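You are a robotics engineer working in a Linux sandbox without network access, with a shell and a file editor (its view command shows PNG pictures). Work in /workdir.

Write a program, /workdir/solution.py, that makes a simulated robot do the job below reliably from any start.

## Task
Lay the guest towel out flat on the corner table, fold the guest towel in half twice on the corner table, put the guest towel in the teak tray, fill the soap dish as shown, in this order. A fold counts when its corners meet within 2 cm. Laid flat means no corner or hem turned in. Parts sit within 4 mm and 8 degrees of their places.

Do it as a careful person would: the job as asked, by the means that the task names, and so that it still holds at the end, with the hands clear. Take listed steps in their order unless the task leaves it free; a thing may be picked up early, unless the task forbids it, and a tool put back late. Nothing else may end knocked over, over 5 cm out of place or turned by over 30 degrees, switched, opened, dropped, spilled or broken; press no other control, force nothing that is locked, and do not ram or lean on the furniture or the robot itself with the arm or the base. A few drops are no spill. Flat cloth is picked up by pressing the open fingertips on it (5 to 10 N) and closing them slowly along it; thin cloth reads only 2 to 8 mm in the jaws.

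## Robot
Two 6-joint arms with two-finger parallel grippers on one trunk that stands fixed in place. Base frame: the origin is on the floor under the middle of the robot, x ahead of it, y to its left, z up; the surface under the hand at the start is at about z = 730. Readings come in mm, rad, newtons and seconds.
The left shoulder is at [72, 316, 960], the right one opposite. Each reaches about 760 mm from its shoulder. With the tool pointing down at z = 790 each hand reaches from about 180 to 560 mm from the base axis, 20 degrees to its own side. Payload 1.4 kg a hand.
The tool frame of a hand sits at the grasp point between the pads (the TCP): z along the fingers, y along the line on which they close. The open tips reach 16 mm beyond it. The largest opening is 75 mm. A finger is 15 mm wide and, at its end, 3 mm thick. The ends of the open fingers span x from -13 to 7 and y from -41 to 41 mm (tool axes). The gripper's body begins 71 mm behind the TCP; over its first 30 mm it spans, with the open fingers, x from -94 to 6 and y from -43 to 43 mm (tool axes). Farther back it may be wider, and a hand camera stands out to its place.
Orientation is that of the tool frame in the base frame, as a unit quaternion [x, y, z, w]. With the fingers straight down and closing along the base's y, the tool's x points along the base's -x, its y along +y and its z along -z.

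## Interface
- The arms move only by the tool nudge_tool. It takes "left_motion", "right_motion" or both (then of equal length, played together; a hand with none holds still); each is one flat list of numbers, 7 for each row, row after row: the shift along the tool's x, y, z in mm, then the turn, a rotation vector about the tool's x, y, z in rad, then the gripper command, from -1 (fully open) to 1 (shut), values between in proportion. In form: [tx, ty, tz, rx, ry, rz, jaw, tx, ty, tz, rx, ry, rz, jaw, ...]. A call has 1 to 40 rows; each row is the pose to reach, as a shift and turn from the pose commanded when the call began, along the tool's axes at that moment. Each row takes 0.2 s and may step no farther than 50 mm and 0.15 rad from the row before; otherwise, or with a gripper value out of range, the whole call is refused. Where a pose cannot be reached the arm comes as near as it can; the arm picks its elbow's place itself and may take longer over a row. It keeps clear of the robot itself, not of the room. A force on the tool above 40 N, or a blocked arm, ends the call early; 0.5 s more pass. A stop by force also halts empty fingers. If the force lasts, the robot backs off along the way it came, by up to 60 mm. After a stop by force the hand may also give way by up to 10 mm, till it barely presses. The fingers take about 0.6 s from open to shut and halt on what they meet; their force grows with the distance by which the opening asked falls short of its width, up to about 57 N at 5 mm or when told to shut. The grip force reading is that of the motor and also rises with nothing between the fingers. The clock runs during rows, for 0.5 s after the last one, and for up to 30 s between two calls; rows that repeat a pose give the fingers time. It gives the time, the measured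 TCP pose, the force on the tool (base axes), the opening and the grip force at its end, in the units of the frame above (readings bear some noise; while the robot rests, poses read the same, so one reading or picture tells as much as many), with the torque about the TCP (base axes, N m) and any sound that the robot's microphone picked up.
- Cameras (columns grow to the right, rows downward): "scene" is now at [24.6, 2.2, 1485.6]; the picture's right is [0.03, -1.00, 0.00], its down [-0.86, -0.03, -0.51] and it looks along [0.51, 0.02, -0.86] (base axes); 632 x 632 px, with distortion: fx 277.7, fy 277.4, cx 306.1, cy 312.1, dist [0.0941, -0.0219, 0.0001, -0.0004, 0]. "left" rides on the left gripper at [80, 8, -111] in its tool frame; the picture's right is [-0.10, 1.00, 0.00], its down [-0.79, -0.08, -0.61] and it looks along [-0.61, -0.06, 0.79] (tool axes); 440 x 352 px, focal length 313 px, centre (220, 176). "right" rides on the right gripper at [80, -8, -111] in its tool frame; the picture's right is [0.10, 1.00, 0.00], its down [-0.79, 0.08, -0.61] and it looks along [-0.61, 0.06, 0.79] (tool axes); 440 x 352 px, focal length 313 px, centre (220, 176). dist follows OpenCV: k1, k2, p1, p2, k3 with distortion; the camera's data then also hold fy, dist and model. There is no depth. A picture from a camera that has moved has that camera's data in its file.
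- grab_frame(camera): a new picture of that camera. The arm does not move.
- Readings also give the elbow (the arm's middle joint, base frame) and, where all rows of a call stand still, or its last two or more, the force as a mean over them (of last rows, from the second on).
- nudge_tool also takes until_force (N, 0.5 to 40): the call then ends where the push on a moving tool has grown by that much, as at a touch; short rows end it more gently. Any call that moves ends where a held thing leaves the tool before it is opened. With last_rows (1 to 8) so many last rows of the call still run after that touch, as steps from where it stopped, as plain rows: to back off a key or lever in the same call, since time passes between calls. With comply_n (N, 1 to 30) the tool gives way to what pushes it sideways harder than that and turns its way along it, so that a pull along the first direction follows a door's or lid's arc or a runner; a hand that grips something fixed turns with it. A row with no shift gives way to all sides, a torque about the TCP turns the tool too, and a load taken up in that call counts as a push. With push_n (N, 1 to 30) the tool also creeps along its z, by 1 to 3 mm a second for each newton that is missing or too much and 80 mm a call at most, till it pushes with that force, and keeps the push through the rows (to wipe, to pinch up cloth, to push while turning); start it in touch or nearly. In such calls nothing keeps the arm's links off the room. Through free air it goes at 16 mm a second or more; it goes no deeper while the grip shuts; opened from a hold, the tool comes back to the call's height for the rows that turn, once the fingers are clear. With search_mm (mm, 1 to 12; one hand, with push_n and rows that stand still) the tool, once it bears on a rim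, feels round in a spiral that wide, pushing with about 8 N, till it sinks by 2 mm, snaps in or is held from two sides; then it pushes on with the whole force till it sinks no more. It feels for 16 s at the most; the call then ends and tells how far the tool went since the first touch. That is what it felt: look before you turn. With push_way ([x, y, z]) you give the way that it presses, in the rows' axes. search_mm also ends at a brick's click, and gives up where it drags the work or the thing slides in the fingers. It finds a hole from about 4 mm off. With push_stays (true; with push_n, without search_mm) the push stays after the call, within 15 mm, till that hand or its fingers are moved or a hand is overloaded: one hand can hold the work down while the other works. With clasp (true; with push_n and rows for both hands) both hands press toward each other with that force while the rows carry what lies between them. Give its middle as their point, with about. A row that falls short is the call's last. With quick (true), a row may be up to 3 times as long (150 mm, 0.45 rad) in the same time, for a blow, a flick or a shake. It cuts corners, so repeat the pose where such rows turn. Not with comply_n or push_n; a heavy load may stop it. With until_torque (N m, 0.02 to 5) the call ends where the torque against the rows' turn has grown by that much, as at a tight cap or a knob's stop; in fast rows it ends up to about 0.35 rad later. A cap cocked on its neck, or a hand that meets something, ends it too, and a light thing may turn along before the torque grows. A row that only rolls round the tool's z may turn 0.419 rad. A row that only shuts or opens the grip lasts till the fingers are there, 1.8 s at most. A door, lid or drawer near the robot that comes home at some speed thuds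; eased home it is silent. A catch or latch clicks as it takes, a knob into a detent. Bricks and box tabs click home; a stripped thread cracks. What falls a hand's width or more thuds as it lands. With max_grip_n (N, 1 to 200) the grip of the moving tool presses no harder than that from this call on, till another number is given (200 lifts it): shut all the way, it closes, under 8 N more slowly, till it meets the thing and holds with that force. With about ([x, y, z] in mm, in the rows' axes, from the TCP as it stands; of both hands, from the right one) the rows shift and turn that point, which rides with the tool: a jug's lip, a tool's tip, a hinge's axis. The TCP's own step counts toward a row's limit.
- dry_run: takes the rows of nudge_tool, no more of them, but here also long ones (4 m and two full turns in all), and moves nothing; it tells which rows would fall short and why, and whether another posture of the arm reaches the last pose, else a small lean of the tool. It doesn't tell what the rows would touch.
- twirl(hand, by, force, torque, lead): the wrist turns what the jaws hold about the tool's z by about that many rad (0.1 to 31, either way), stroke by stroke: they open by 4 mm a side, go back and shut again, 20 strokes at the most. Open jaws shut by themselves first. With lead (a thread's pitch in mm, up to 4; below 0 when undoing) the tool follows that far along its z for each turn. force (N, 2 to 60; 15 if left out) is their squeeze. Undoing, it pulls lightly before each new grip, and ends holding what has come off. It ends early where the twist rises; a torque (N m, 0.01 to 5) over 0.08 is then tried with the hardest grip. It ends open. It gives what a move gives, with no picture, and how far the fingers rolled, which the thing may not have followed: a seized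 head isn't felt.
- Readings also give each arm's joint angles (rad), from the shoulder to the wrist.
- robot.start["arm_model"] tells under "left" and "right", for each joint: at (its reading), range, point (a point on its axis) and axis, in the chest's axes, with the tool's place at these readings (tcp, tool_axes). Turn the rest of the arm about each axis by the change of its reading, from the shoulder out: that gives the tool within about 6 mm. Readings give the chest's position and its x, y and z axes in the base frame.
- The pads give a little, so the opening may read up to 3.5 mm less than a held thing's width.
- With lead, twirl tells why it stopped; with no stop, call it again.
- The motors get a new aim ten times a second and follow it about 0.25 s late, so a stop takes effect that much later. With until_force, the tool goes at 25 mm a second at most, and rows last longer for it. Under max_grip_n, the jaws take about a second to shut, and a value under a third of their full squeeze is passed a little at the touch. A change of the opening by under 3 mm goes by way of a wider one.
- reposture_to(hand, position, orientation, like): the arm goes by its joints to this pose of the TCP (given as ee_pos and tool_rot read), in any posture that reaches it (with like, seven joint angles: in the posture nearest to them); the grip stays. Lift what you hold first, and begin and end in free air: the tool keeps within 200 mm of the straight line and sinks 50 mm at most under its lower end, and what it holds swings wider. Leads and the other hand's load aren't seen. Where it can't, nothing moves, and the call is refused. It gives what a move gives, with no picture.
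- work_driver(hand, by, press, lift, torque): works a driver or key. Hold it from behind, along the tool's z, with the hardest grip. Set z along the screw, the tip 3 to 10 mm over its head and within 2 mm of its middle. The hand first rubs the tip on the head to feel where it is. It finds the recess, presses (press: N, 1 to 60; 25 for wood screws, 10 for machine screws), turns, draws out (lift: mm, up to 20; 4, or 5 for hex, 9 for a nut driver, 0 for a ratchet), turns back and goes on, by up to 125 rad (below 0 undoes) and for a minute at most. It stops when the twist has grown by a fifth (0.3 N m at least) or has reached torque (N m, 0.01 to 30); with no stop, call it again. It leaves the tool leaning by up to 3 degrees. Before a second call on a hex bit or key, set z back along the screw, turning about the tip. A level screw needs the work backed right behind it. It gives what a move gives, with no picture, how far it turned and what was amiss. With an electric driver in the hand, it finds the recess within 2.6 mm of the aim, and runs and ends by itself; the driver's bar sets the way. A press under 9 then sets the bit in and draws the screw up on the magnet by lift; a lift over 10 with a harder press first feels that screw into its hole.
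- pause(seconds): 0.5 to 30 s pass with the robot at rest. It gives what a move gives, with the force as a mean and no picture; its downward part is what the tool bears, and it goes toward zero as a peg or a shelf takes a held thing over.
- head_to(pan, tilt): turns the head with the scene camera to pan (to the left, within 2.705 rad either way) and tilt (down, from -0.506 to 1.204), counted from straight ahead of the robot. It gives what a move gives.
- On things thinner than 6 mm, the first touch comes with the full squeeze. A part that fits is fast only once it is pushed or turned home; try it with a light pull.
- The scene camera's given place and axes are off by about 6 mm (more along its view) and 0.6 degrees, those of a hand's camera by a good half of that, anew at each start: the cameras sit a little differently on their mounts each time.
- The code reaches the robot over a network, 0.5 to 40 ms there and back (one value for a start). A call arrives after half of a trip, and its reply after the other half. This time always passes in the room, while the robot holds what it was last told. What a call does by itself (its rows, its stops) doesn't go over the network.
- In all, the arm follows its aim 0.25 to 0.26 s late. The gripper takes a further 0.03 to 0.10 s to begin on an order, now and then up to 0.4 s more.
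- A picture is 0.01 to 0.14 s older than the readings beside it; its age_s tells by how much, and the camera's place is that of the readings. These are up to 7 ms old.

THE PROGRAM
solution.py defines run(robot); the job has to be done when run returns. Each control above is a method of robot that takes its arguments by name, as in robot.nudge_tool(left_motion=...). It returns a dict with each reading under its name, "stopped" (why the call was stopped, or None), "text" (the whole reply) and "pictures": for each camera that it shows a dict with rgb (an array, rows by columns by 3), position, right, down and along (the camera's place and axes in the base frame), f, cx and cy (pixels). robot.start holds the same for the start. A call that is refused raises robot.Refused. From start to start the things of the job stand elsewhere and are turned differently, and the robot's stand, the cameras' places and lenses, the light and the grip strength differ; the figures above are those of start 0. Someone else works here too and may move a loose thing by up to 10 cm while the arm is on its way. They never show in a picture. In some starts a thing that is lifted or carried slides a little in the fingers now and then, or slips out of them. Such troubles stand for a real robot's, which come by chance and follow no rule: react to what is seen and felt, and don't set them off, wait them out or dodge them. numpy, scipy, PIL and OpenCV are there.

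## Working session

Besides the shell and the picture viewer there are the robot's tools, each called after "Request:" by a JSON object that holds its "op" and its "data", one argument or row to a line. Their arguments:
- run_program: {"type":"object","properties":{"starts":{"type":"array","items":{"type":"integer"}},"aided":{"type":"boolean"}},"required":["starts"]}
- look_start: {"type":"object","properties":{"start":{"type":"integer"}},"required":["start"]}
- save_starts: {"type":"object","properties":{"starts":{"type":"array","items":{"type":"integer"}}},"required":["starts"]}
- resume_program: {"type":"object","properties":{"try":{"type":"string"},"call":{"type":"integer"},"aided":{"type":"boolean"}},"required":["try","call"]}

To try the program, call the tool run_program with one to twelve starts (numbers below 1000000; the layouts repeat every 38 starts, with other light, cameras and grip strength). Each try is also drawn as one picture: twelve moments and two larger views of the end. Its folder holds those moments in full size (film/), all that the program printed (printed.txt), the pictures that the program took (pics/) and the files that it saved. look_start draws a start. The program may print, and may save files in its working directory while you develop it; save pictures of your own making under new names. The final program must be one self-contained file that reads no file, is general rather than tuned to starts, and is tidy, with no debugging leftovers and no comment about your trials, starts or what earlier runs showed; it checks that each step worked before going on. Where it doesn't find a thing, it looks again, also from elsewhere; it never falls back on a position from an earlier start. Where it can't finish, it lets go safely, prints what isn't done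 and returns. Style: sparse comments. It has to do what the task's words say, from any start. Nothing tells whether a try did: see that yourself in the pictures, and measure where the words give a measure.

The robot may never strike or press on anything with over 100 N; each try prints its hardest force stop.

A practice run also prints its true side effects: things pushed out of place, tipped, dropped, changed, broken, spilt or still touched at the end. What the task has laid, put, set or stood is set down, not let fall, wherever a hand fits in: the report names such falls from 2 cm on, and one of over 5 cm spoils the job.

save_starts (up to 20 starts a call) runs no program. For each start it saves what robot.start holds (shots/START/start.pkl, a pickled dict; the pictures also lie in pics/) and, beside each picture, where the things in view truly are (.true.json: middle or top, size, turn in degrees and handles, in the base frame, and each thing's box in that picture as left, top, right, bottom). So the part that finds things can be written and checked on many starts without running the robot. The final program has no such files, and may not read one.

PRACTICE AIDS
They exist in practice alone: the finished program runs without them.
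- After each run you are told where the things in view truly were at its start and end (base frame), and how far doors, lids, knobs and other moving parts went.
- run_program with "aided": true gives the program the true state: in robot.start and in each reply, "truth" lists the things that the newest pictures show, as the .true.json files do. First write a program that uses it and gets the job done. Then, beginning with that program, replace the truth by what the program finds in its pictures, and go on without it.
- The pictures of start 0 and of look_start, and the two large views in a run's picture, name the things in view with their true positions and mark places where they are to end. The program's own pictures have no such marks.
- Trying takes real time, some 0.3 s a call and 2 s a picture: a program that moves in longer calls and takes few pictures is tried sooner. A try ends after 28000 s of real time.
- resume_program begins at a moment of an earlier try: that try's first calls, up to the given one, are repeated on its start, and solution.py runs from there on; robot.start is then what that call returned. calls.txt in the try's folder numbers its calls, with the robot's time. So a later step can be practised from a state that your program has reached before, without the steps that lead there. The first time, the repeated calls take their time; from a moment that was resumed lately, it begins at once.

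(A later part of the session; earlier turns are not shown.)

View /workdir/v/s.png

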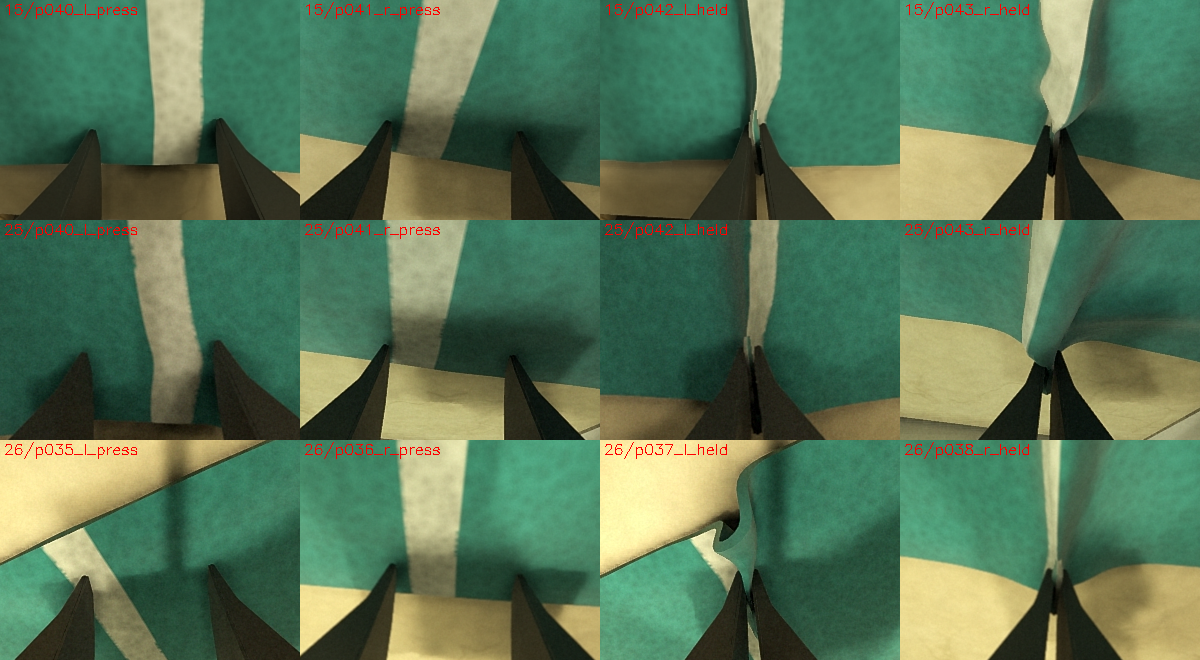

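```bash
cd /workdir; wc -l src/*.py dev/x20.py dev/x21.py dev/tail.py; cat src/a_geom.py src/c_motion.py
```

```text
  149 src/a_geom.py
  194 src/b_vision.py
  244 src/c_motion.py
  105 src/d_clothvision.py
  118 src/d_partvision.py
  127 src/e_bench.py
  279 src/g_towel.py
   27 dev/x20.py
   24 dev/x21.py
   69 dev/tail.py
 1336 total
"""Lays out a guest towel, folds it twice, puts it in the tray and fills the soap dish.

Lengths are in mm, angles in rad. A pose is (x, y, z, heading, lean_x, lean_y): the hand
camera looks along the heading, and the lean is the way the fingers point off the vertical.
"""
import cv2
import numpy as np
from scipy import ndimage
from scipy.optimize import least_squares
from scipy.spatial.transform import Rotation

TABLE_Z = 730.0
TABLE_SIZE = (590.0, 1130.0)
TOWEL_LENGTH, TOWEL_WIDTH = 500.0, 300.0
SIZES = {"tray": (320.0, 220.0, 28.0), "dish": (107.0, 67.0, 17.0), "lid": (107.0, 67.0, 29.0),
         "drainer": (96.0, 56.0, 22.0), "bar": (68.0, 40.0, 21.0)}
COLOURS = {"tray": "wood", "dish": "blue", "lid": "blue", "drainer": "wood", "bar": "pink"}
KNOB_HEIGHT = 45.0
CARD_WIDTH, CARD_HEIGHT, CARD_SLOPE = 420.0, 265.0, 0.362

SIDES = ("left", "right")
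BASES = {"left": np.array([60.0, 300.0]), "right": np.array([60.0, -300.0])}
PLATE_FRONT, PLATE_SIDE, PLATE_Z = 168.0, 440.0, 866.0
TIP = 16.0
OPEN, SHUT = 75.0, 0.0
UP = np.array([0.0, 0.0, 1.0])
DOWN = np.diag([-1.0, 1.0, -1.0])


class Trouble(Exception):
    """A step did not work out."""


# ---------------------------------------------------------------- geometry

def norm(v):
    return np.linalg.norm(v, axis=-1)


def unit(v):
    return v / np.maximum(norm(v), 1e-9)[..., None]


def way(angle):
    return np.stack([np.cos(angle), np.sin(angle)], -1)


def angle_of(v):
    return np.arctan2(v[..., 1], v[..., 0])


def across(v):
    return np.stack([-v[..., 1], v[..., 0]], -1)


def wrap(angle, period=2 * np.pi):
    return (angle + period / 2) % period - period / 2


def at_height(xy, z):
    xy = np.asarray(xy, float)
    return np.concatenate([xy, np.broadcast_to(z, xy.shape[:-1])[..., None]], -1)


def rot(vector):
    return Rotation.from_rotvec(vector).as_matrix()


def rot_z(angle):
    return rot(np.multiply.outer(angle, UP))


def rot_vector(matrix):
    return Rotation.from_matrix(matrix).as_rotvec()


def product(*axes):
    return np.stack(np.meshgrid(*axes, indexing="ij"), -1).reshape(-1, len(axes))


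def climb(score, start, steps, halvings=3):
    """Maximises score by moving one coordinate at a time."""
    best, top = np.array(start, float), score(np.array(start, float))
    for scale in 0.5 ** np.arange(halvings + 1):
        for _ in range(12):
            trials = best + scale * np.vstack([np.diag(steps), -np.diag(steps)])
            values = [score(trial) for trial in trials]
            if max(values) <= top:
                break
            best, top = trials[np.argmax(values)], max(values)
    return best, top


class Rect:
    """A rectangle on the table; size[0] runs along yaw."""

    def __init__(self, centre, yaw, size):
        self.centre, self.yaw = np.array(centre[:2], float), float(yaw)
        self.size = np.array(size[:2], float)
        self.axes = np.array([way(self.yaw), across(way(self.yaw))])

    def world(self, local):
        return self.centre + np.asarray(local, float) @ self.axes

    def local(self, xy):
        return (np.asarray(xy, float) - self.centre) @ self.axes.T

    def corners(self):
        return self.world(np.array([[1, 1], [1, -1], [-1, -1], [-1, 1]]) * self.size / 2)

    def outline(self, count=8):
        corners = self.corners()
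        return np.linspace(corners, np.roll(corners, -1, 0), count, endpoint=False, axis=1).reshape(-1, 2)

    def grown(self, margin):
        return Rect(self.centre, self.yaw, self.size + 2 * np.asarray(margin))

    def distance(self, xy):
        return box_distance(self.local(xy), self.size / 2)

    def gap(self, other):
        return min(self.distance(other.outline()).min(), other.distance(self.outline()).min())


def box_distance(local, half):
    excess = np.abs(local) - half
    return norm(np.maximum(excess, 0)) + np.minimum(excess.max(-1), 0)


class Grid:
    """Cells over a Rect: columns along its first axis, rows along its second."""

    def __init__(self, rect, step):
        self.rect, self.step = rect, step
        columns, rows = (rect.size / step).astype(int)
        self.shape = rows, columns
        self.points = self.xy(np.dstack(np.meshgrid(np.arange(columns), np.arange(rows))))

    def xy(self, cells):
        return self.rect.world(np.asarray(cells) * self.step - self.rect.size / 2)

    def cells(self, xy):
        return (self.rect.local(xy) + self.rect.size / 2) / self.step

    def peak(self, image):
        _, value, _, cell = cv2.minMaxLoc(image)
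        return value, self.xy(cell)


# ---------------------------------------------------------------- arms

# Balls round an arm, as (link, x, y, z, radius); the links are hand, wrist and forearm.
FINGER_BALLS = [(0, -3, y, 0, 14) for y in (-28, 28)] + [(0, -12, y, -45, 25) for y in (-42, 42)]
LOOSE_BALLS = np.array(FINGER_BALLS + [
    (0, -15, -42, -88, 28), (0, -15, 42, -88, 28), (0, -72, -18, -90, 28), (0, -72, 18, -90, 28), (0, -44, 0, -125, 32),
    (0, -44, 0, -166, 34), (0, 82, 0, -113, 22), (1, 66, 0, -8, 42), (1, 0, 0, -74, 52), (2, 0, 0, -84, 42)])
TIGHT_BALLS = np.array([
    (0, 95, 0, -128, 8), (0, 80, 0, -110, 18), (0, 14, 50, -68, 8), (0, 14, -50, -68, 8), (0, -65, -31, -135, 8), (0, -66, 32, -124, 5),
    (0, -107, 35, -81, 5), (0, -100, -35, -87, 3), (0, -5, -22, 0, 20), (0, -5, 22, 0, 20), (1, 54, 0, 0, 29),
    (1, 0, 0, 4, 31), (1, 85, -16, 17, 10), (1, 66, 0, -26, 31), (1, 81, 15, 6, 17), (1, 84, -21, -5, 11),
    (1, 3, 0, -63, 48), (2, 11, 0, -61, 35), (2, 0, 0, -100, 42), *[(2, 0, 0, z, 48) for z in (-135, -170, -205, -240)]])
UPPER_ARM, FOREARM, WRIST = 264.0, 252.24, 74.0
LEANS = np.array(sorted(product(*[np.arange(-1.2, 1.21, 0.05)] * 2), key=norm))


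def frame(pose):
    pose = np.asarray(pose, float)
    return rot(at_height(-across(pose[..., 4:6]), 0.0)) @ rot_z(pose[..., 3]) @ DOWN


def bearing(side, point):
    return angle_of(np.asarray(point, float)[..., :2] - BASES[side])


def make_pose(xy, z, heading, lean=(0, 0)):
    return np.array([xy[0], xy[1], z, heading, lean[0], lean[1]], float)


def shifted(pose, xy=(0, 0), z=0):
    return pose[:6] + make_pose(xy, z, 0)


def pose_of(side, position, axes):
    lean = unit(axes[:2, 2]) * np.arccos(np.clip(-axes[2, 2], -1, 1))
    level = frame(make_pose((0, 0), 0, 0, lean)).T @ axes
    out = bearing(side, position)
    return make_pose(position, position[2], out + wrap(-angle_of(level[:, 0]) - out), lean)


def arm_chain(side, poses, balls):
    """For each pose the slack to the joint limits (in about mm), and the centres of the balls."""
    axes = frame(poses)
    fingers = axes[:, :, 2]
    palm = poses[:, :3] - 166.3 * fingers - 44 * axes[:, :, 0]
    out = at_height(way(bearing(side, palm)), 0.0)
    aside = np.cross(UP, out)
    swing = np.arcsin(np.clip((fingers * aside).sum(1), -1, 1))[:, None]
    pitch = np.arctan2(-fingers[:, 2], (fingers * out).sum(1))[:, None]
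    link = np.cos(pitch) * out - np.sin(pitch) * UP
    level = np.cos(swing) * aside - np.sin(swing) * link
    roll = np.arccos(np.clip((axes[:, :, 1] * level).sum(1), -1, 1))
    shoulder, wrist = at_height(BASES[side], 960.0) + 20 * out, palm - WRIST * link
    span = norm(wrist - shoulder)
    bend = np.arccos(np.clip((span ** 2 - UPPER_ARM ** 2 - FOREARM ** 2) / (2 * UPPER_ARM * FOREARM), -1, 1))
    tip = np.arctan2(((wrist - shoulder) * out).sum(1), (wrist - shoulder)[:, 2])
    tip -= np.arctan2(FOREARM * np.sin(bend), UPPER_ARM + FOREARM * np.cos(bend))
    flex = pitch[:, 0] - tip - bend + 1.3306
    joints = np.min([2.74 - bend, 1.49 - np.abs(flex), 1.3 - np.abs(swing[:, 0]), 2.01 - roll, tip + 1.0], 0)
    elbow = shoulder + UPPER_ARM * (np.sin(tip)[:, None] * out + np.cos(tip)[:, None] * UP)
    links = [axes] + [np.stack([np.cross(along, aside), aside, along], 2) for along in (link, unit(wrist - elbow))]
    origins, links = np.stack([poses[:, :3], palm, wrist], 1)[:, balls[:, 0]], np.stack(links, 1)[:, balls[:, 0]]
    return np.minimum(509 - span, 100 * joints), origins + (links * balls[:, None, 1:4]).sum(-1)


def arm_gaps(left, right):
    """The gaps between the arms, given by the centres of their balls."""
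    radii = np.float32(TIGHT_BALLS[:, 4])
    return (norm(left[..., :, None, :] - right[..., None, :, :]) - radii[:, None] - radii).min((-1, -2))


class Arms:
    """Moves the hands through poses in the base frame, clear of the known obstacles."""

    def __init__(self, robot):
        self.robot, self.reading = robot, robot.start
        self.obstacles = [(Rect((PLATE_FRONT - 130, 0), 0, (260, 2 * PLATE_SIDE)), 0, PLATE_Z)]
        self.swing = {"left": 0.6, "right": 0.0}
        self.tilt = {side: np.zeros(2) for side in SIDES}
        self.aim = {side: np.append(self.pose(side), OPEN) for side in SIDES}
        self.adrift = set(SIDES)

    def pose(self, side):
        axes = Rotation.from_quat(self.reading[side + "_tool_rot"]).as_matrix()
        pose = pose_of(side, self.reading[side + "_ee_pos"], axes)
        return 2 * pose - self.as_read(side, pose)

    def as_read(self, side, poses):
        """The poses less the tilt (outward, sideways) that the hand has beyond its readings."""
        poses = np.array(poses, float)
        out = way(bearing(side, poses))
        poses[..., 4:6] -= out * self.tilt[side][0] + across(out) * self.tilt[side][1]
        return poses

    def add_tilt(self, side, tilt):
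        told = self.as_read(side, self.aim[side])
        self.tilt[side] += tilt
        self.aim[side] += told - self.as_read(side, self.aim[side])

    def gap(self, side):
        return self.reading[side + "_finger_gap"]

    def slack(self, side, poses):
        """How far each pose stays from joint limits and obstacles; negative if it will not do."""
        slack, centres = arm_chain(side, np.atleast_2d(self.as_read(side, poses)), LOOSE_BALLS)
        radii = LOOSE_BALLS[:, 4]
        above = (centres[..., 2] - radii)[:, len(FINGER_BALLS):].min(1) - TABLE_Z
        slack = np.minimum(slack, above - 12)
        for rect, low, high in self.obstacles:
            local = at_height(rect.local(centres[..., :2]), centres[..., 2] - (low + high) / 2)
            gaps = box_distance(local, np.append(rect.size, high - low) / 2) - radii
            slack = np.minimum(slack, gaps.min(1) - 8)
        return slack

    def balls(self, side, poses):
        return np.float32(arm_chain(side, np.atleast_2d(self.as_read(side, poses)), TIGHT_BALLS)[1])

    def eased(self, side, pose):
        """The pose with as little extra lean as makes it possible."""
        for leans in (LEANS[:1], LEANS[:150], LEANS):
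            trials = np.tile(pose, (len(leans), 1))
            trials[:, 4:6] += leans
            slack = np.minimum(self.slack(side, trials), 0)
            if slack.max() == 0:
                break
        return trials[slack.argmax()]

    def stance(self, side, point, headings, costs=0, cant=0.1):
        """The best pose at a point for one of the headings, with the fingertips nearly level, and its cost."""
        headings = np.atleast_1d(headings)
        out = bearing(side, point)
        index, ahead, aside = product(range(len(headings)), np.arange(-0.6, 0.66, 0.04), np.linspace(-cant, cant, 9)).T
        index = index.astype(int)
        heading = out + wrap(headings[index] - out)
        lean = way(heading) * ahead[:, None] + across(way(heading)) * aside[:, None]
        poses = np.column_stack([np.tile(point, (len(index), 1)), heading, lean])
        cost = np.broadcast_to(costs, headings.shape)[index] + np.abs(ahead) + 0.4 * np.abs(aside) / max(cant, 0.1)
        cost += 0.03 * np.abs(heading - out) + np.where(self.slack(side, poses) < 3, np.inf, 0)
        return poses[cost.argmin()], cost.min()

    def pair(self, tips, headings, cant=0.0, last=None):
        """Poses with both hands' fingertips at given points, leaning clear of each other, and their cost."""
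        options = []
        for side in SIDES:
            choices = np.atleast_1d(headings[side])
            heading, ahead, aside = product(choices, np.arange(-0.9, 0.91, 0.05), np.linspace(-cant, cant, 1 + 2 * int(10 * cant))).T
            out = bearing(side, tips[side])
            lean = way(heading) * ahead[:, None] + across(way(heading)) * aside[:, None]
            poses = np.column_stack([np.tile(tips[side], (len(lean), 1)), out + wrap(heading - out), lean])
            poses[:, :3] -= TIP * frame(poses)[:, :, 2]
            cost = norm(lean) ** 2 + 0.1 * np.maximum(3 - self.slack(side, poses), 0)
            cost += norm(lean - last[side][4:6]) ** 2 if last else 0.01 * np.abs(poses[:, 3] - out)
            best = np.argsort(cost)[:100]
            options.append((poses[best], cost[best], self.balls(side, poses[best])))
        (lefts, left_cost, left_balls), (rights, right_cost, right_balls) = options
        gaps = arm_gaps(left_balls[:, None], right_balls)
        cost = left_cost[:, None] + right_cost + 0.1 * np.maximum(16 - gaps, 0) + 0.004 * np.maximum(36 - gaps, 0)
        left, right = np.unravel_index(cost.argmin(), cost.shape)
        return {"left": lefts[left], "right": rights[right]}, cost.min()

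    def move(self, ways, speed=40, rest=0, **options):
        """Takes each hand through its poses, in step; a seventh number in a pose is the jaws' opening."""
        paths = {side: [self.aim[side]] for side in ways}
        for goals in zip(*[np.atleast_2d(poses) if isinstance(poses, np.ndarray) else poses for poses in ways.values()]):
            legs = [(paths[side][-1], self.eased(side, np.append(goal, paths[side][-1][6])[:7]))
                    for side, goal in zip(ways, goals)]
            count = max(self._rows_for(start, end, speed) for start, end in legs)
            for side, (start, end) in zip(ways, legs):
                paths[side] += [self.eased(side, pose) for pose in np.linspace(start, end, count + 1)[1:]]
        gaps = arm_gaps(*[self.balls(side, paths.get(side, self.aim[side])) for side in SIDES])
        if gaps.min() < 30: note('gap', gaps.min())  #D
        paths = np.stack([paths[side] for side in ways], 1)
        rows = []
        for start, end, gap in zip(paths, paths[1:], np.minimum(gaps[:-1], gaps[1:])):
            # Each arm lags its aim, so hands that are close together have to go slowly.
            stride = np.clip(0.4 * (gap - 8), 4, 49)
            count = max(self._rows_for(*leg, stride, 0.148) for leg in zip(start, end))
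            rows += list(np.linspace(start, end, count + 1)[1:])
        rows += rows[-1:] * rest
        return all(self._send(list(ways), np.array(rows[k:k + 40]), options) for k in range(0, len(rows), 40))

    @staticmethod
    def _rows_for(start, end, speed, turn=0.12):
        step = end - start
        return int(np.ceil(max(norm(step[:3]) / speed, abs(step[6]) / speed, 1,
                               8 * norm(rot_vector(frame(start + step / 8) @ frame(start).T)) / turn,
                               8 * norm(rot_vector(frame(end - step / 8) @ frame(end).T)) / turn)))

    def _send(self, sides, rows, options):
        motions = {}
        for side, path in zip(sides, rows.transpose(1, 0, 2)):
            axes, path = frame(self.as_read(side, self.aim[side])), self.as_read(side, path)
            steps = [(path[:, :3] - self.aim[side][:3]) @ axes, rot_vector(axes.T @ frame(path)),
                     np.clip(1 - 2 * path[:, 6:] / OPEN, -1, 1)]
            motions[side + "_motion"] = np.hstack(steps).ravel().tolist()
        self.reading = self.robot.nudge_tool(**motions, **options)
        done = not self.reading["stopped"] and "short" not in self.reading["text"]
        for side, goal in zip(sides, rows[-1]):
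            self.aim[side] = goal if done else np.append(self.pose(side), goal[6])
        if not done:
            self.adrift.update(sides)
        return done

    def grip(self, sides, opening, speed=25, **options):
        return self.move({side: np.append(self.aim[side][:6], opening) for side in sides}, speed, **options)

    def travel(self, goals, speed=45, safe=TABLE_Z + 100):
        """Lifts the hands, swings them round their bases and lowers them to their goals."""
        ways = {}
        for side, goal in goals.items():
            ends = np.array([self.aim[side], np.append(goal, self.aim[side][6])[:7]])
            ends[:, 2] = np.maximum(ends[:, 2], safe)
            poses = np.linspace(*ends, 4)
            radii, angles = np.linspace(*norm(ends[:, :2] - BASES[side]), 4), np.linspace(*bearing(side, ends), 4)
            poses[:, :2] = BASES[side] + radii[:, None] * way(angles)
            ways[side] = list(poses) + [goal]
        return self.move(ways, speed)

    def settle(self, goals, tolerance=1.0, rounds=3):
        """Corrects the aim until the hands are read at their goals."""
        for _ in range(rounds):
            misses = {side: goal[:6] - self.pose(side) for side, goal in goals.items()}
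            if max(max(norm(miss[:3]), 60 * norm(miss[3:])) for miss in misses.values()) < tolerance:
                break
            limit = np.repeat([15, 0.08], 3)
            self.move({side: self.aim[side][:6] + np.clip(miss, -limit, limit) for side, miss in misses.items()})

    def park(self, sides=SIDES):
        """Takes the hands out of the scene camera's view of the table."""
        goals = {}
        for side in sides:
            out = self.swing[side]
            goal = make_pose(BASES[side] + 330 * way(out), 1210, out, 1.5 * way(out))
            if norm(goal - self.aim[side][:6]) > 1:
                goals[side] = goal
        if goals:
            self.travel(goals)
        for side in self.adrift & set(goals):
            turn = Rotation.from_matrix(frame(self.as_read(side, goals[side]))).as_quat()
            self.reading = self.robot.reposture_to(hand=side, position=goals[side][:3].tolist(), orientation=turn.tolist())
            self.aim[side] = np.append(goals[side], self.aim[side][6])
            self.adrift.remove(side)
```

```bash
cd /workdir; cat src/g_towel.py
```

```text
# ---------------------------------------------------------------- handling the towel

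SIGNS = {"left": 1, "right": -1}
OTHER = {"left": "right", "right": "left"}
PINCH_OPENING = 52.0
TOUCH_Z = CLOTH_Z + TIP
PRESS = 17.0
PRESS_Z = TOUCH_Z - PRESS
NEAR = -TOWEL_WIDTH / 2
INSET = 25.0


def pinch_point(corner, heading, margin=6):
    """Where to set the hand so that both fingertips stand just inside a corner."""
    inward = way(corner.out + np.pi + np.array([1, -1]) * (np.pi - corner.spread) / 2)
    depths = margin + PINCH_OPENING / 2 * np.abs(inward @ across(way(heading))) + 8 * np.abs(inward @ way(heading))
    return corner.tip + np.linalg.solve(inward, depths)


def tips_at(xy, stance, above=0):
    """The pose with the fingertips that far above a place on the cloth."""
    return np.append(at_height(xy, CLOTH_Z + above) - TIP * frame(stance)[:, 2], stance[3:6])


def trailing(length, run):
    """Stops (distance gone, height of the fingertips) that lay hanging cloth down with its hem trailing."""
    heights = np.array([1.06, 0.85, 0.55, 0.25, 0]) * length
    return zip(np.array([0, 0.35, 0.72, 0.92, 1]) * length + np.array([0, 0.6, 0.8, 0.9, 1]) * (run - length), heights)


class Towel:
    """Lays the towel out on the site, a Rect whose first axis points away from the robot."""

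    def __init__(self, bench, site):
        self.bench, self.arms, self.site = bench, bench.arms, site
        self.turns, self.view = {}, None

    def corners(self):
        view = self.bench.look()
        return find_corners(view, towel_outline(view, self.bench.table))

    def corner_stance(self, side, corner):
        turns = np.arange(-12, 12) * np.pi / 12
        costs = 0.5 * np.abs(wrap(turns, np.pi)) + 0.1 * np.abs(turns)
        return self.arms.stance(side, at_height(corner.tip - 30 * way(corner.out), PRESS_Z), corner.out + turns, costs)

    def outline(self):
        """Looks at the towel, and gives the Rect round it and the widest gap between the two."""
        self.arms.park()
        self.view = self.bench.look()
        outline = towel_outline(self.view, self.bench.table)
        box = bounding_rect(outline, self.site.yaw)
        dent = norm(box.outline(20)[:, None] - outline).min(1).max()
        note('outline', box.centre, np.degrees(box.yaw), box.size, 'dent', dent)  #D
        return box, dent

    def corner_of(self, box, row, side):
        local = np.array([row, SIGNS[side]])
        return fit_corner(self.view, Corner(box.world(local * box.size / 2), box.yaw + angle_of(local)), 24)

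    def press(self, poses, tolerance=4):
        """Sets the fingertips down on the cloth."""
        arms = self.arms
        hover = {side: shifted(pose, z=16) for side, pose in poses.items()}
        arms.move({side: shifted(pose, arms.aim[side][:2] - arms.pose(side)[:2]) for side, pose in hover.items()}, speed=15, rest=1)
        arms.settle(hover, tolerance, 2)
        arms.move({side: shifted(arms.aim[side], z=pose[2] - PRESS - arms.aim[side][2]) for side, pose in poses.items()},
                  speed=15, rest=1)

    def gather(self, sides):
        """Closes the pressed fingertips along the cloth and lifts the pleat a little."""
        arms = self.arms
        peek('press', sides)  #D
        arms.move({side: np.append(shifted(arms.aim[side], z=6), SHUT) for side in sides}, speed=12, rest=1)
        arms.move({side: shifted(arms.aim[side], z=45) for side in sides}, speed=20)
        self.check_hold(sides)

    def pinch(self, side, corner):
        """Pinches a corner, aiming by the hand camera."""
        stance, _ = self.corner_stance(side, corner)
        self.arms.travel({side: np.append(tips_at(pinch_point(corner, stance[3]), stance, 28), PINCH_OPENING)})
        seen = fit_corner(self.bench.look(side), corner, 27)
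        note('pinch', side, corner.tip, 'seen', seen.tip - corner.tip, 'fit %.2f' % seen.fit, np.degrees([seen.out, seen.spread, *stance[3:]]))  #D
        if seen.fit < 0.15:
            raise Trouble("the towel's corner is not where it was")
        outward = self.site.yaw + SIGNS[side] * np.pi / 2
        self.turns[side] = outward + wrap(seen.out - outward) - stance[3]
        self.press({side: tips_at(pinch_point(seen, stance[3]), stance)})
        self.gather([side])

    def check_hold(self, sides):
        if any(self.arms.gap(side) < 1 for side in sides):
            raise Trouble("the towel is not in the fingers")

    def holding(self, side, local, height, out):
        """The pose over a place on the site in which the held corner points out (counted towards its own side)."""
        xy = self.site.world(local)
        ahead = bearing(side, xy)
        heading = self.site.yaw + SIGNS[side] * out - self.turns[side]
        return make_pose(xy, TOUCH_Z + height, np.clip(heading, ahead - 1.8, ahead + 1.8))

    def carry(self, stops, span, out, **options):
        """Moves both hands abreast through (depth on the site, height) stops."""
        self.arms.move({side: [self.holding(side, (depth, SIGNS[side] * span / 2), height, out) for depth, height in stops]
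                        for side in SIDES}, **{"speed": 25, **options})
        self.check_hold(SIDES)

    def stretch(self, depth, height, out, start, limit):
        """Parts the hands until the cloth holds them back; gives the span that it allows."""
        for span in np.arange(start, limit + 1, 25):
            self.carry([(depth, height)], span, out)
            reached = norm(self.arms.pose("left")[:3] - self.arms.pose("right")[:3])
            note('stretch', span, reached)  #D
            if span - reached > 11:
                break
        return reached - 0.5 * (span - reached)

    def release(self, strokes, opening=PINCH_OPENING):
        """Undoes the pinches: the fingertips spread the cloth as they open, and stroke it out."""
        arms = self.arms
        arms.move({side: [np.append(shifted(arms.aim[side], z=-14), SHUT),
                          np.append(shifted(arms.aim[side], 0.5 * stroke, -12), opening),
                          np.append(shifted(arms.aim[side], stroke, -10), opening)]
                   for side, stroke in strokes.items()}, speed=10, rest=1)
        arms.move({side: shifted(arms.aim[side], z=90) for side in strokes}, speed=20)

    def draw_tail(self, side):
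        """Lets the towel hang from one hand, then trails it so that its lowest corner lies free."""
        sign = SIGNS[side]
        top = self.site.world((-40, -sign * 130))
        ahead = bearing(side, top)
        start = self.arms.aim[side]
        hanging = make_pose(top, 1330, ahead, 1.5 * way(ahead))
        rising = make_pose((start[:2] + top) / 2, 1080, (start[3] + ahead) / 2, 0.6 * way(ahead))
        self.arms.move({side: [rising, hanging]}, speed=30, rest=3)
        self.check_hold([side])
        peek('hang')  #D
        self.arms.move({side: [self.holding(side, (-40, sign * aside), height, np.pi / 2)
                               for aside, height in ((70, 460), (250, 360), (290, 230))]}, speed=25)
        self.check_hold([side])

    def spread(self):
        """Works from any heap to a hold on both ends of a long edge."""
        arms = self.arms
        arms.park()
        options = [(self.corner_stance(side, corner), side, corner) for corner in self.corners()[:4] for side in SIDES]
        _, first, corner = min(options, key=lambda o: 0.05 * o[0][1] - o[2].quality
                               - 0.03 * SIGNS[o[1]] * np.sin(o[2].out - self.site.yaw))
        self.pinch(first, corner)
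        self.draw_tail(first)
        second = OTHER[first]
        self.pinch(second, max(self.corners(), key=lambda c: SIGNS[second] * self.site.local(c.tip)[1] + 60 * c.quality))
        span = self.stretch(NEAR + 250, 280, np.pi / 2, 480, 580) - 10
        peek('diag')  #D
        self.carry([(NEAR + 270 - gone, max(height, 30)) for gone, height in trailing(220, 260)], span, np.pi / 2)
        arms.move({second: self.holding(second, (NEAR + 5, SIGNS[second] * 230), 8, np.pi / 2)})
        self.release({second: np.zeros(2)})
        arms.park([second])
        expected = self.site.world((NEAR + 220, SIGNS[second] * 130))
        self.pinch(second, min(self.corners(), key=lambda c: norm(c.tip - expected) - 100 * c.quality))

    def lay(self):
        span = self.stretch(NEAR + 30, 320, np.pi / 4, 400, 500)
        self.carry([(NEAR - 35, 315)], span, np.pi / 4, rest=3)
        peek('edge')  #D
        self.carry([(NEAR - 35 + gone, height + 2) for gone, height in trailing(275, 300)], span, np.pi / 4, speed=20)
        peek('laid')  #D
        self.release({side: np.array([16, SIGNS[side] * 20]) @ self.site.axes for side in SIDES})
        peek('free', SIDES)  #D
        self.arms.park()

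    def smooth(self, box, row):
        """Strokes the far (row 1) or near (row -1) corners outward."""
        arms, stances = self.arms, {}
        corners = {side: self.corner_of(box, row, side) for side in SIDES}
        outward = {side: np.array([[row], [SIGNS[side]]]) * box.axes for side in SIDES}
        slack = np.clip(TOWEL_WIDTH - box.size[0], 0, 40)
        pull = np.array([slack + 12 if row > 0 else 3, 22])
        for side, corner in corners.items():
            end = corner.tip + (pull - [18, 32]) @ outward[side]
            stances[side], _ = arms.stance(side, at_height(end, PRESS_Z), corner.out + np.arange(-6, 6) * np.pi / 6, cant=0.6)
        arms.travel({side: np.append(tips_at(corners[side].tip - [18, 32] @ outward[side], stances[side], 28), PINCH_OPENING)
                     for side in SIDES})
        tips = {side: fit_corner(self.bench.look(side), corners[side], 27).tip for side in SIDES}
        arms.grip(SIDES, 4)
        self.press({side: tips_at(tips[side] - [18, 32] @ outward[side], stances[side], 5) for side in SIDES})
        arms.move({side: shifted(arms.aim[side], pull @ outward[side]) for side in SIDES}, speed=8, rest=1)
        peek('smooth', SIDES)  #D
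        arms.move({side: shifted(arms.aim[side], z=60) for side in SIDES}, speed=15)

    def flatten(self):
        """Smooths the towel if it lies open, and tells whether it then lies flat."""
        for row in (1, -1, 1, None):
            box, dent = self.outline()
            short = (self.site.size - box.size).max()
            if short < 12 and dent < 13:
                return True
            if short > 70 or dent > 70 or not row:
                return False
            self.smooth(box, row)

    def lay_flat(self):
        for _ in range(4):
            try:
                self.spread()
                self.lay()
            except Trouble as trouble:
                note(trouble)  #D
                self.arms.move({side: shifted(self.arms.aim[side], z=TOUCH_Z + 30 - self.arms.aim[side][2]) for side in SIDES if self.arms.aim[side][6] < 1})
                self.arms.grip(SIDES, OPEN)
            if self.flatten():
                return
        raise Trouble("the towel does not lie flat")

    def follow(self, ends, stops, **options):
        """Carries the crease, held at its ends, through (shift, height) stops."""
        poses = [self.arms.aim]
        for shift, height in stops:
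            tips = {side: at_height(ends[side] + shift, CLOTH_Z + 2 + height) for side in SIDES}
            pair, cost = self.arms.pair(tips, {side: poses[-1][side][3] for side in SIDES}, 0.7, poses[-1])
            if cost > 1: note('pair cost', cost, shift, height)  #D
            poses.append(pair)
        self.arms.move({side: [pair[side] for pair in poses[1:]] for side in SIDES}, **options)
        self.check_hold(SIDES)

    def crease_poses(self, ends, depth, last=None):
        heading = angle_of(ends["left"] - ends["right"])
        headings = {side: last[side][3] + wrap(heading - last[side][3], np.pi) if last else [heading, heading + np.pi] for side in SIDES}
        return self.arms.pair({side: at_height(end, CLOTH_Z - depth) for side, end in ends.items()}, headings, last=last)

    def hover(self, poses, opening):
        """Brings the hands in sideways, so that neither has to pass the other's wrist."""
        self.arms.travel({side: np.append(shifted(pose, (0, SIGNS[side] * 70), 32), opening) for side, pose in poses.items()})
        self.arms.move({side: shifted(pose, (0, SIGNS[side] * 6), 32) for side, pose in poses.items()}, speed=25, rest=1)

    def let_go(self, ends, direction):
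        arms = self.arms
        apart = {side: unit(ends[side] - ends[OTHER[side]]) for side in SIDES}
        arms.move({side: [np.append(shifted(arms.aim[side], 15 * direction, 5), 60),
                          shifted(arms.aim[side], 35 * direction + 10 * apart[side], 75)] for side in SIDES}, speed=14)
        arms.move({side: shifted(arms.aim[side], (0, SIGNS[side] * 70)) for side in SIDES})

    def take_middle(self):
        """Pinches both ends of the line along the stripe that halves the flat towel."""
        box, _ = self.outline()
        middle = np.mean([self.corner_of(box, row, side).tip for row in (1, -1) for side in SIDES], 0)
        stripe, _ = fit_stripe(self.view, middle - 100 * box.axes[0], box.yaw, 200)
        beside = STRIPE / 2 * np.sign((middle - stripe) @ box.axes[1]) * box.axes[1]
        note('beside', (middle - stripe) @ box.axes[1])  #D
        options = [{side: middle + row * SIGNS[side] * (TOWEL_WIDTH / 2 - INSET) * box.axes[0] for side in SIDES} for row in (1, -1)]
        ends = min(options, key=lambda option: self.crease_poses(option, 0)[1])
        poses, cost = self.crease_poses(ends, 0)
        self.hover(poses, 56)
        for side in SIDES:
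            view, inward = self.bench.look(side), angle_of(middle - ends[side])
            stripe, fit = fit_stripe(view, ends[side] - beside, inward, 70)
            end = fit_edge(view, stripe + beside - INSET * way(inward), inward, CLOTH_Z) + INSET * way(inward)
            note('end', side, ends[side], end - ends[side], fit, cost)  #D
            ends[side] = end
        self.press(self.crease_poses(ends, 0, poses)[0], 1.5)
        self.gather(SIDES)
        return ends

    def take_half(self):
        """Pinches both ends of the line that halves the folded towel."""
        box, _ = self.outline()
        near, far = ({side: self.corner_of(box, row, side) for side in SIDES} for row in (-1, 1))
        ends = {side: (near[side].tip + far[side].tip) / 2 - INSET * SIGNS[side] * box.axes[1] for side in SIDES}
        poses, cost = self.crease_poses(ends, 4)
        self.hover({side: shifted(pose, -75 * box.axes[0], 5) for side, pose in poses.items()}, OPEN)
        for side in SIDES:
            seen = fit_corner(self.bench.look(side), near[side], 27, z=CLOTH_Z + LAYER / 2)
            note('end', side, ends[side], seen.tip - near[side].tip, seen.fit, cost)  #D
            ends[side] += seen.tip - near[side].tip
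        self.press(self.crease_poses(ends, 4, poses)[0], 1.5)
        self.gather(SIDES)
        return ends
```

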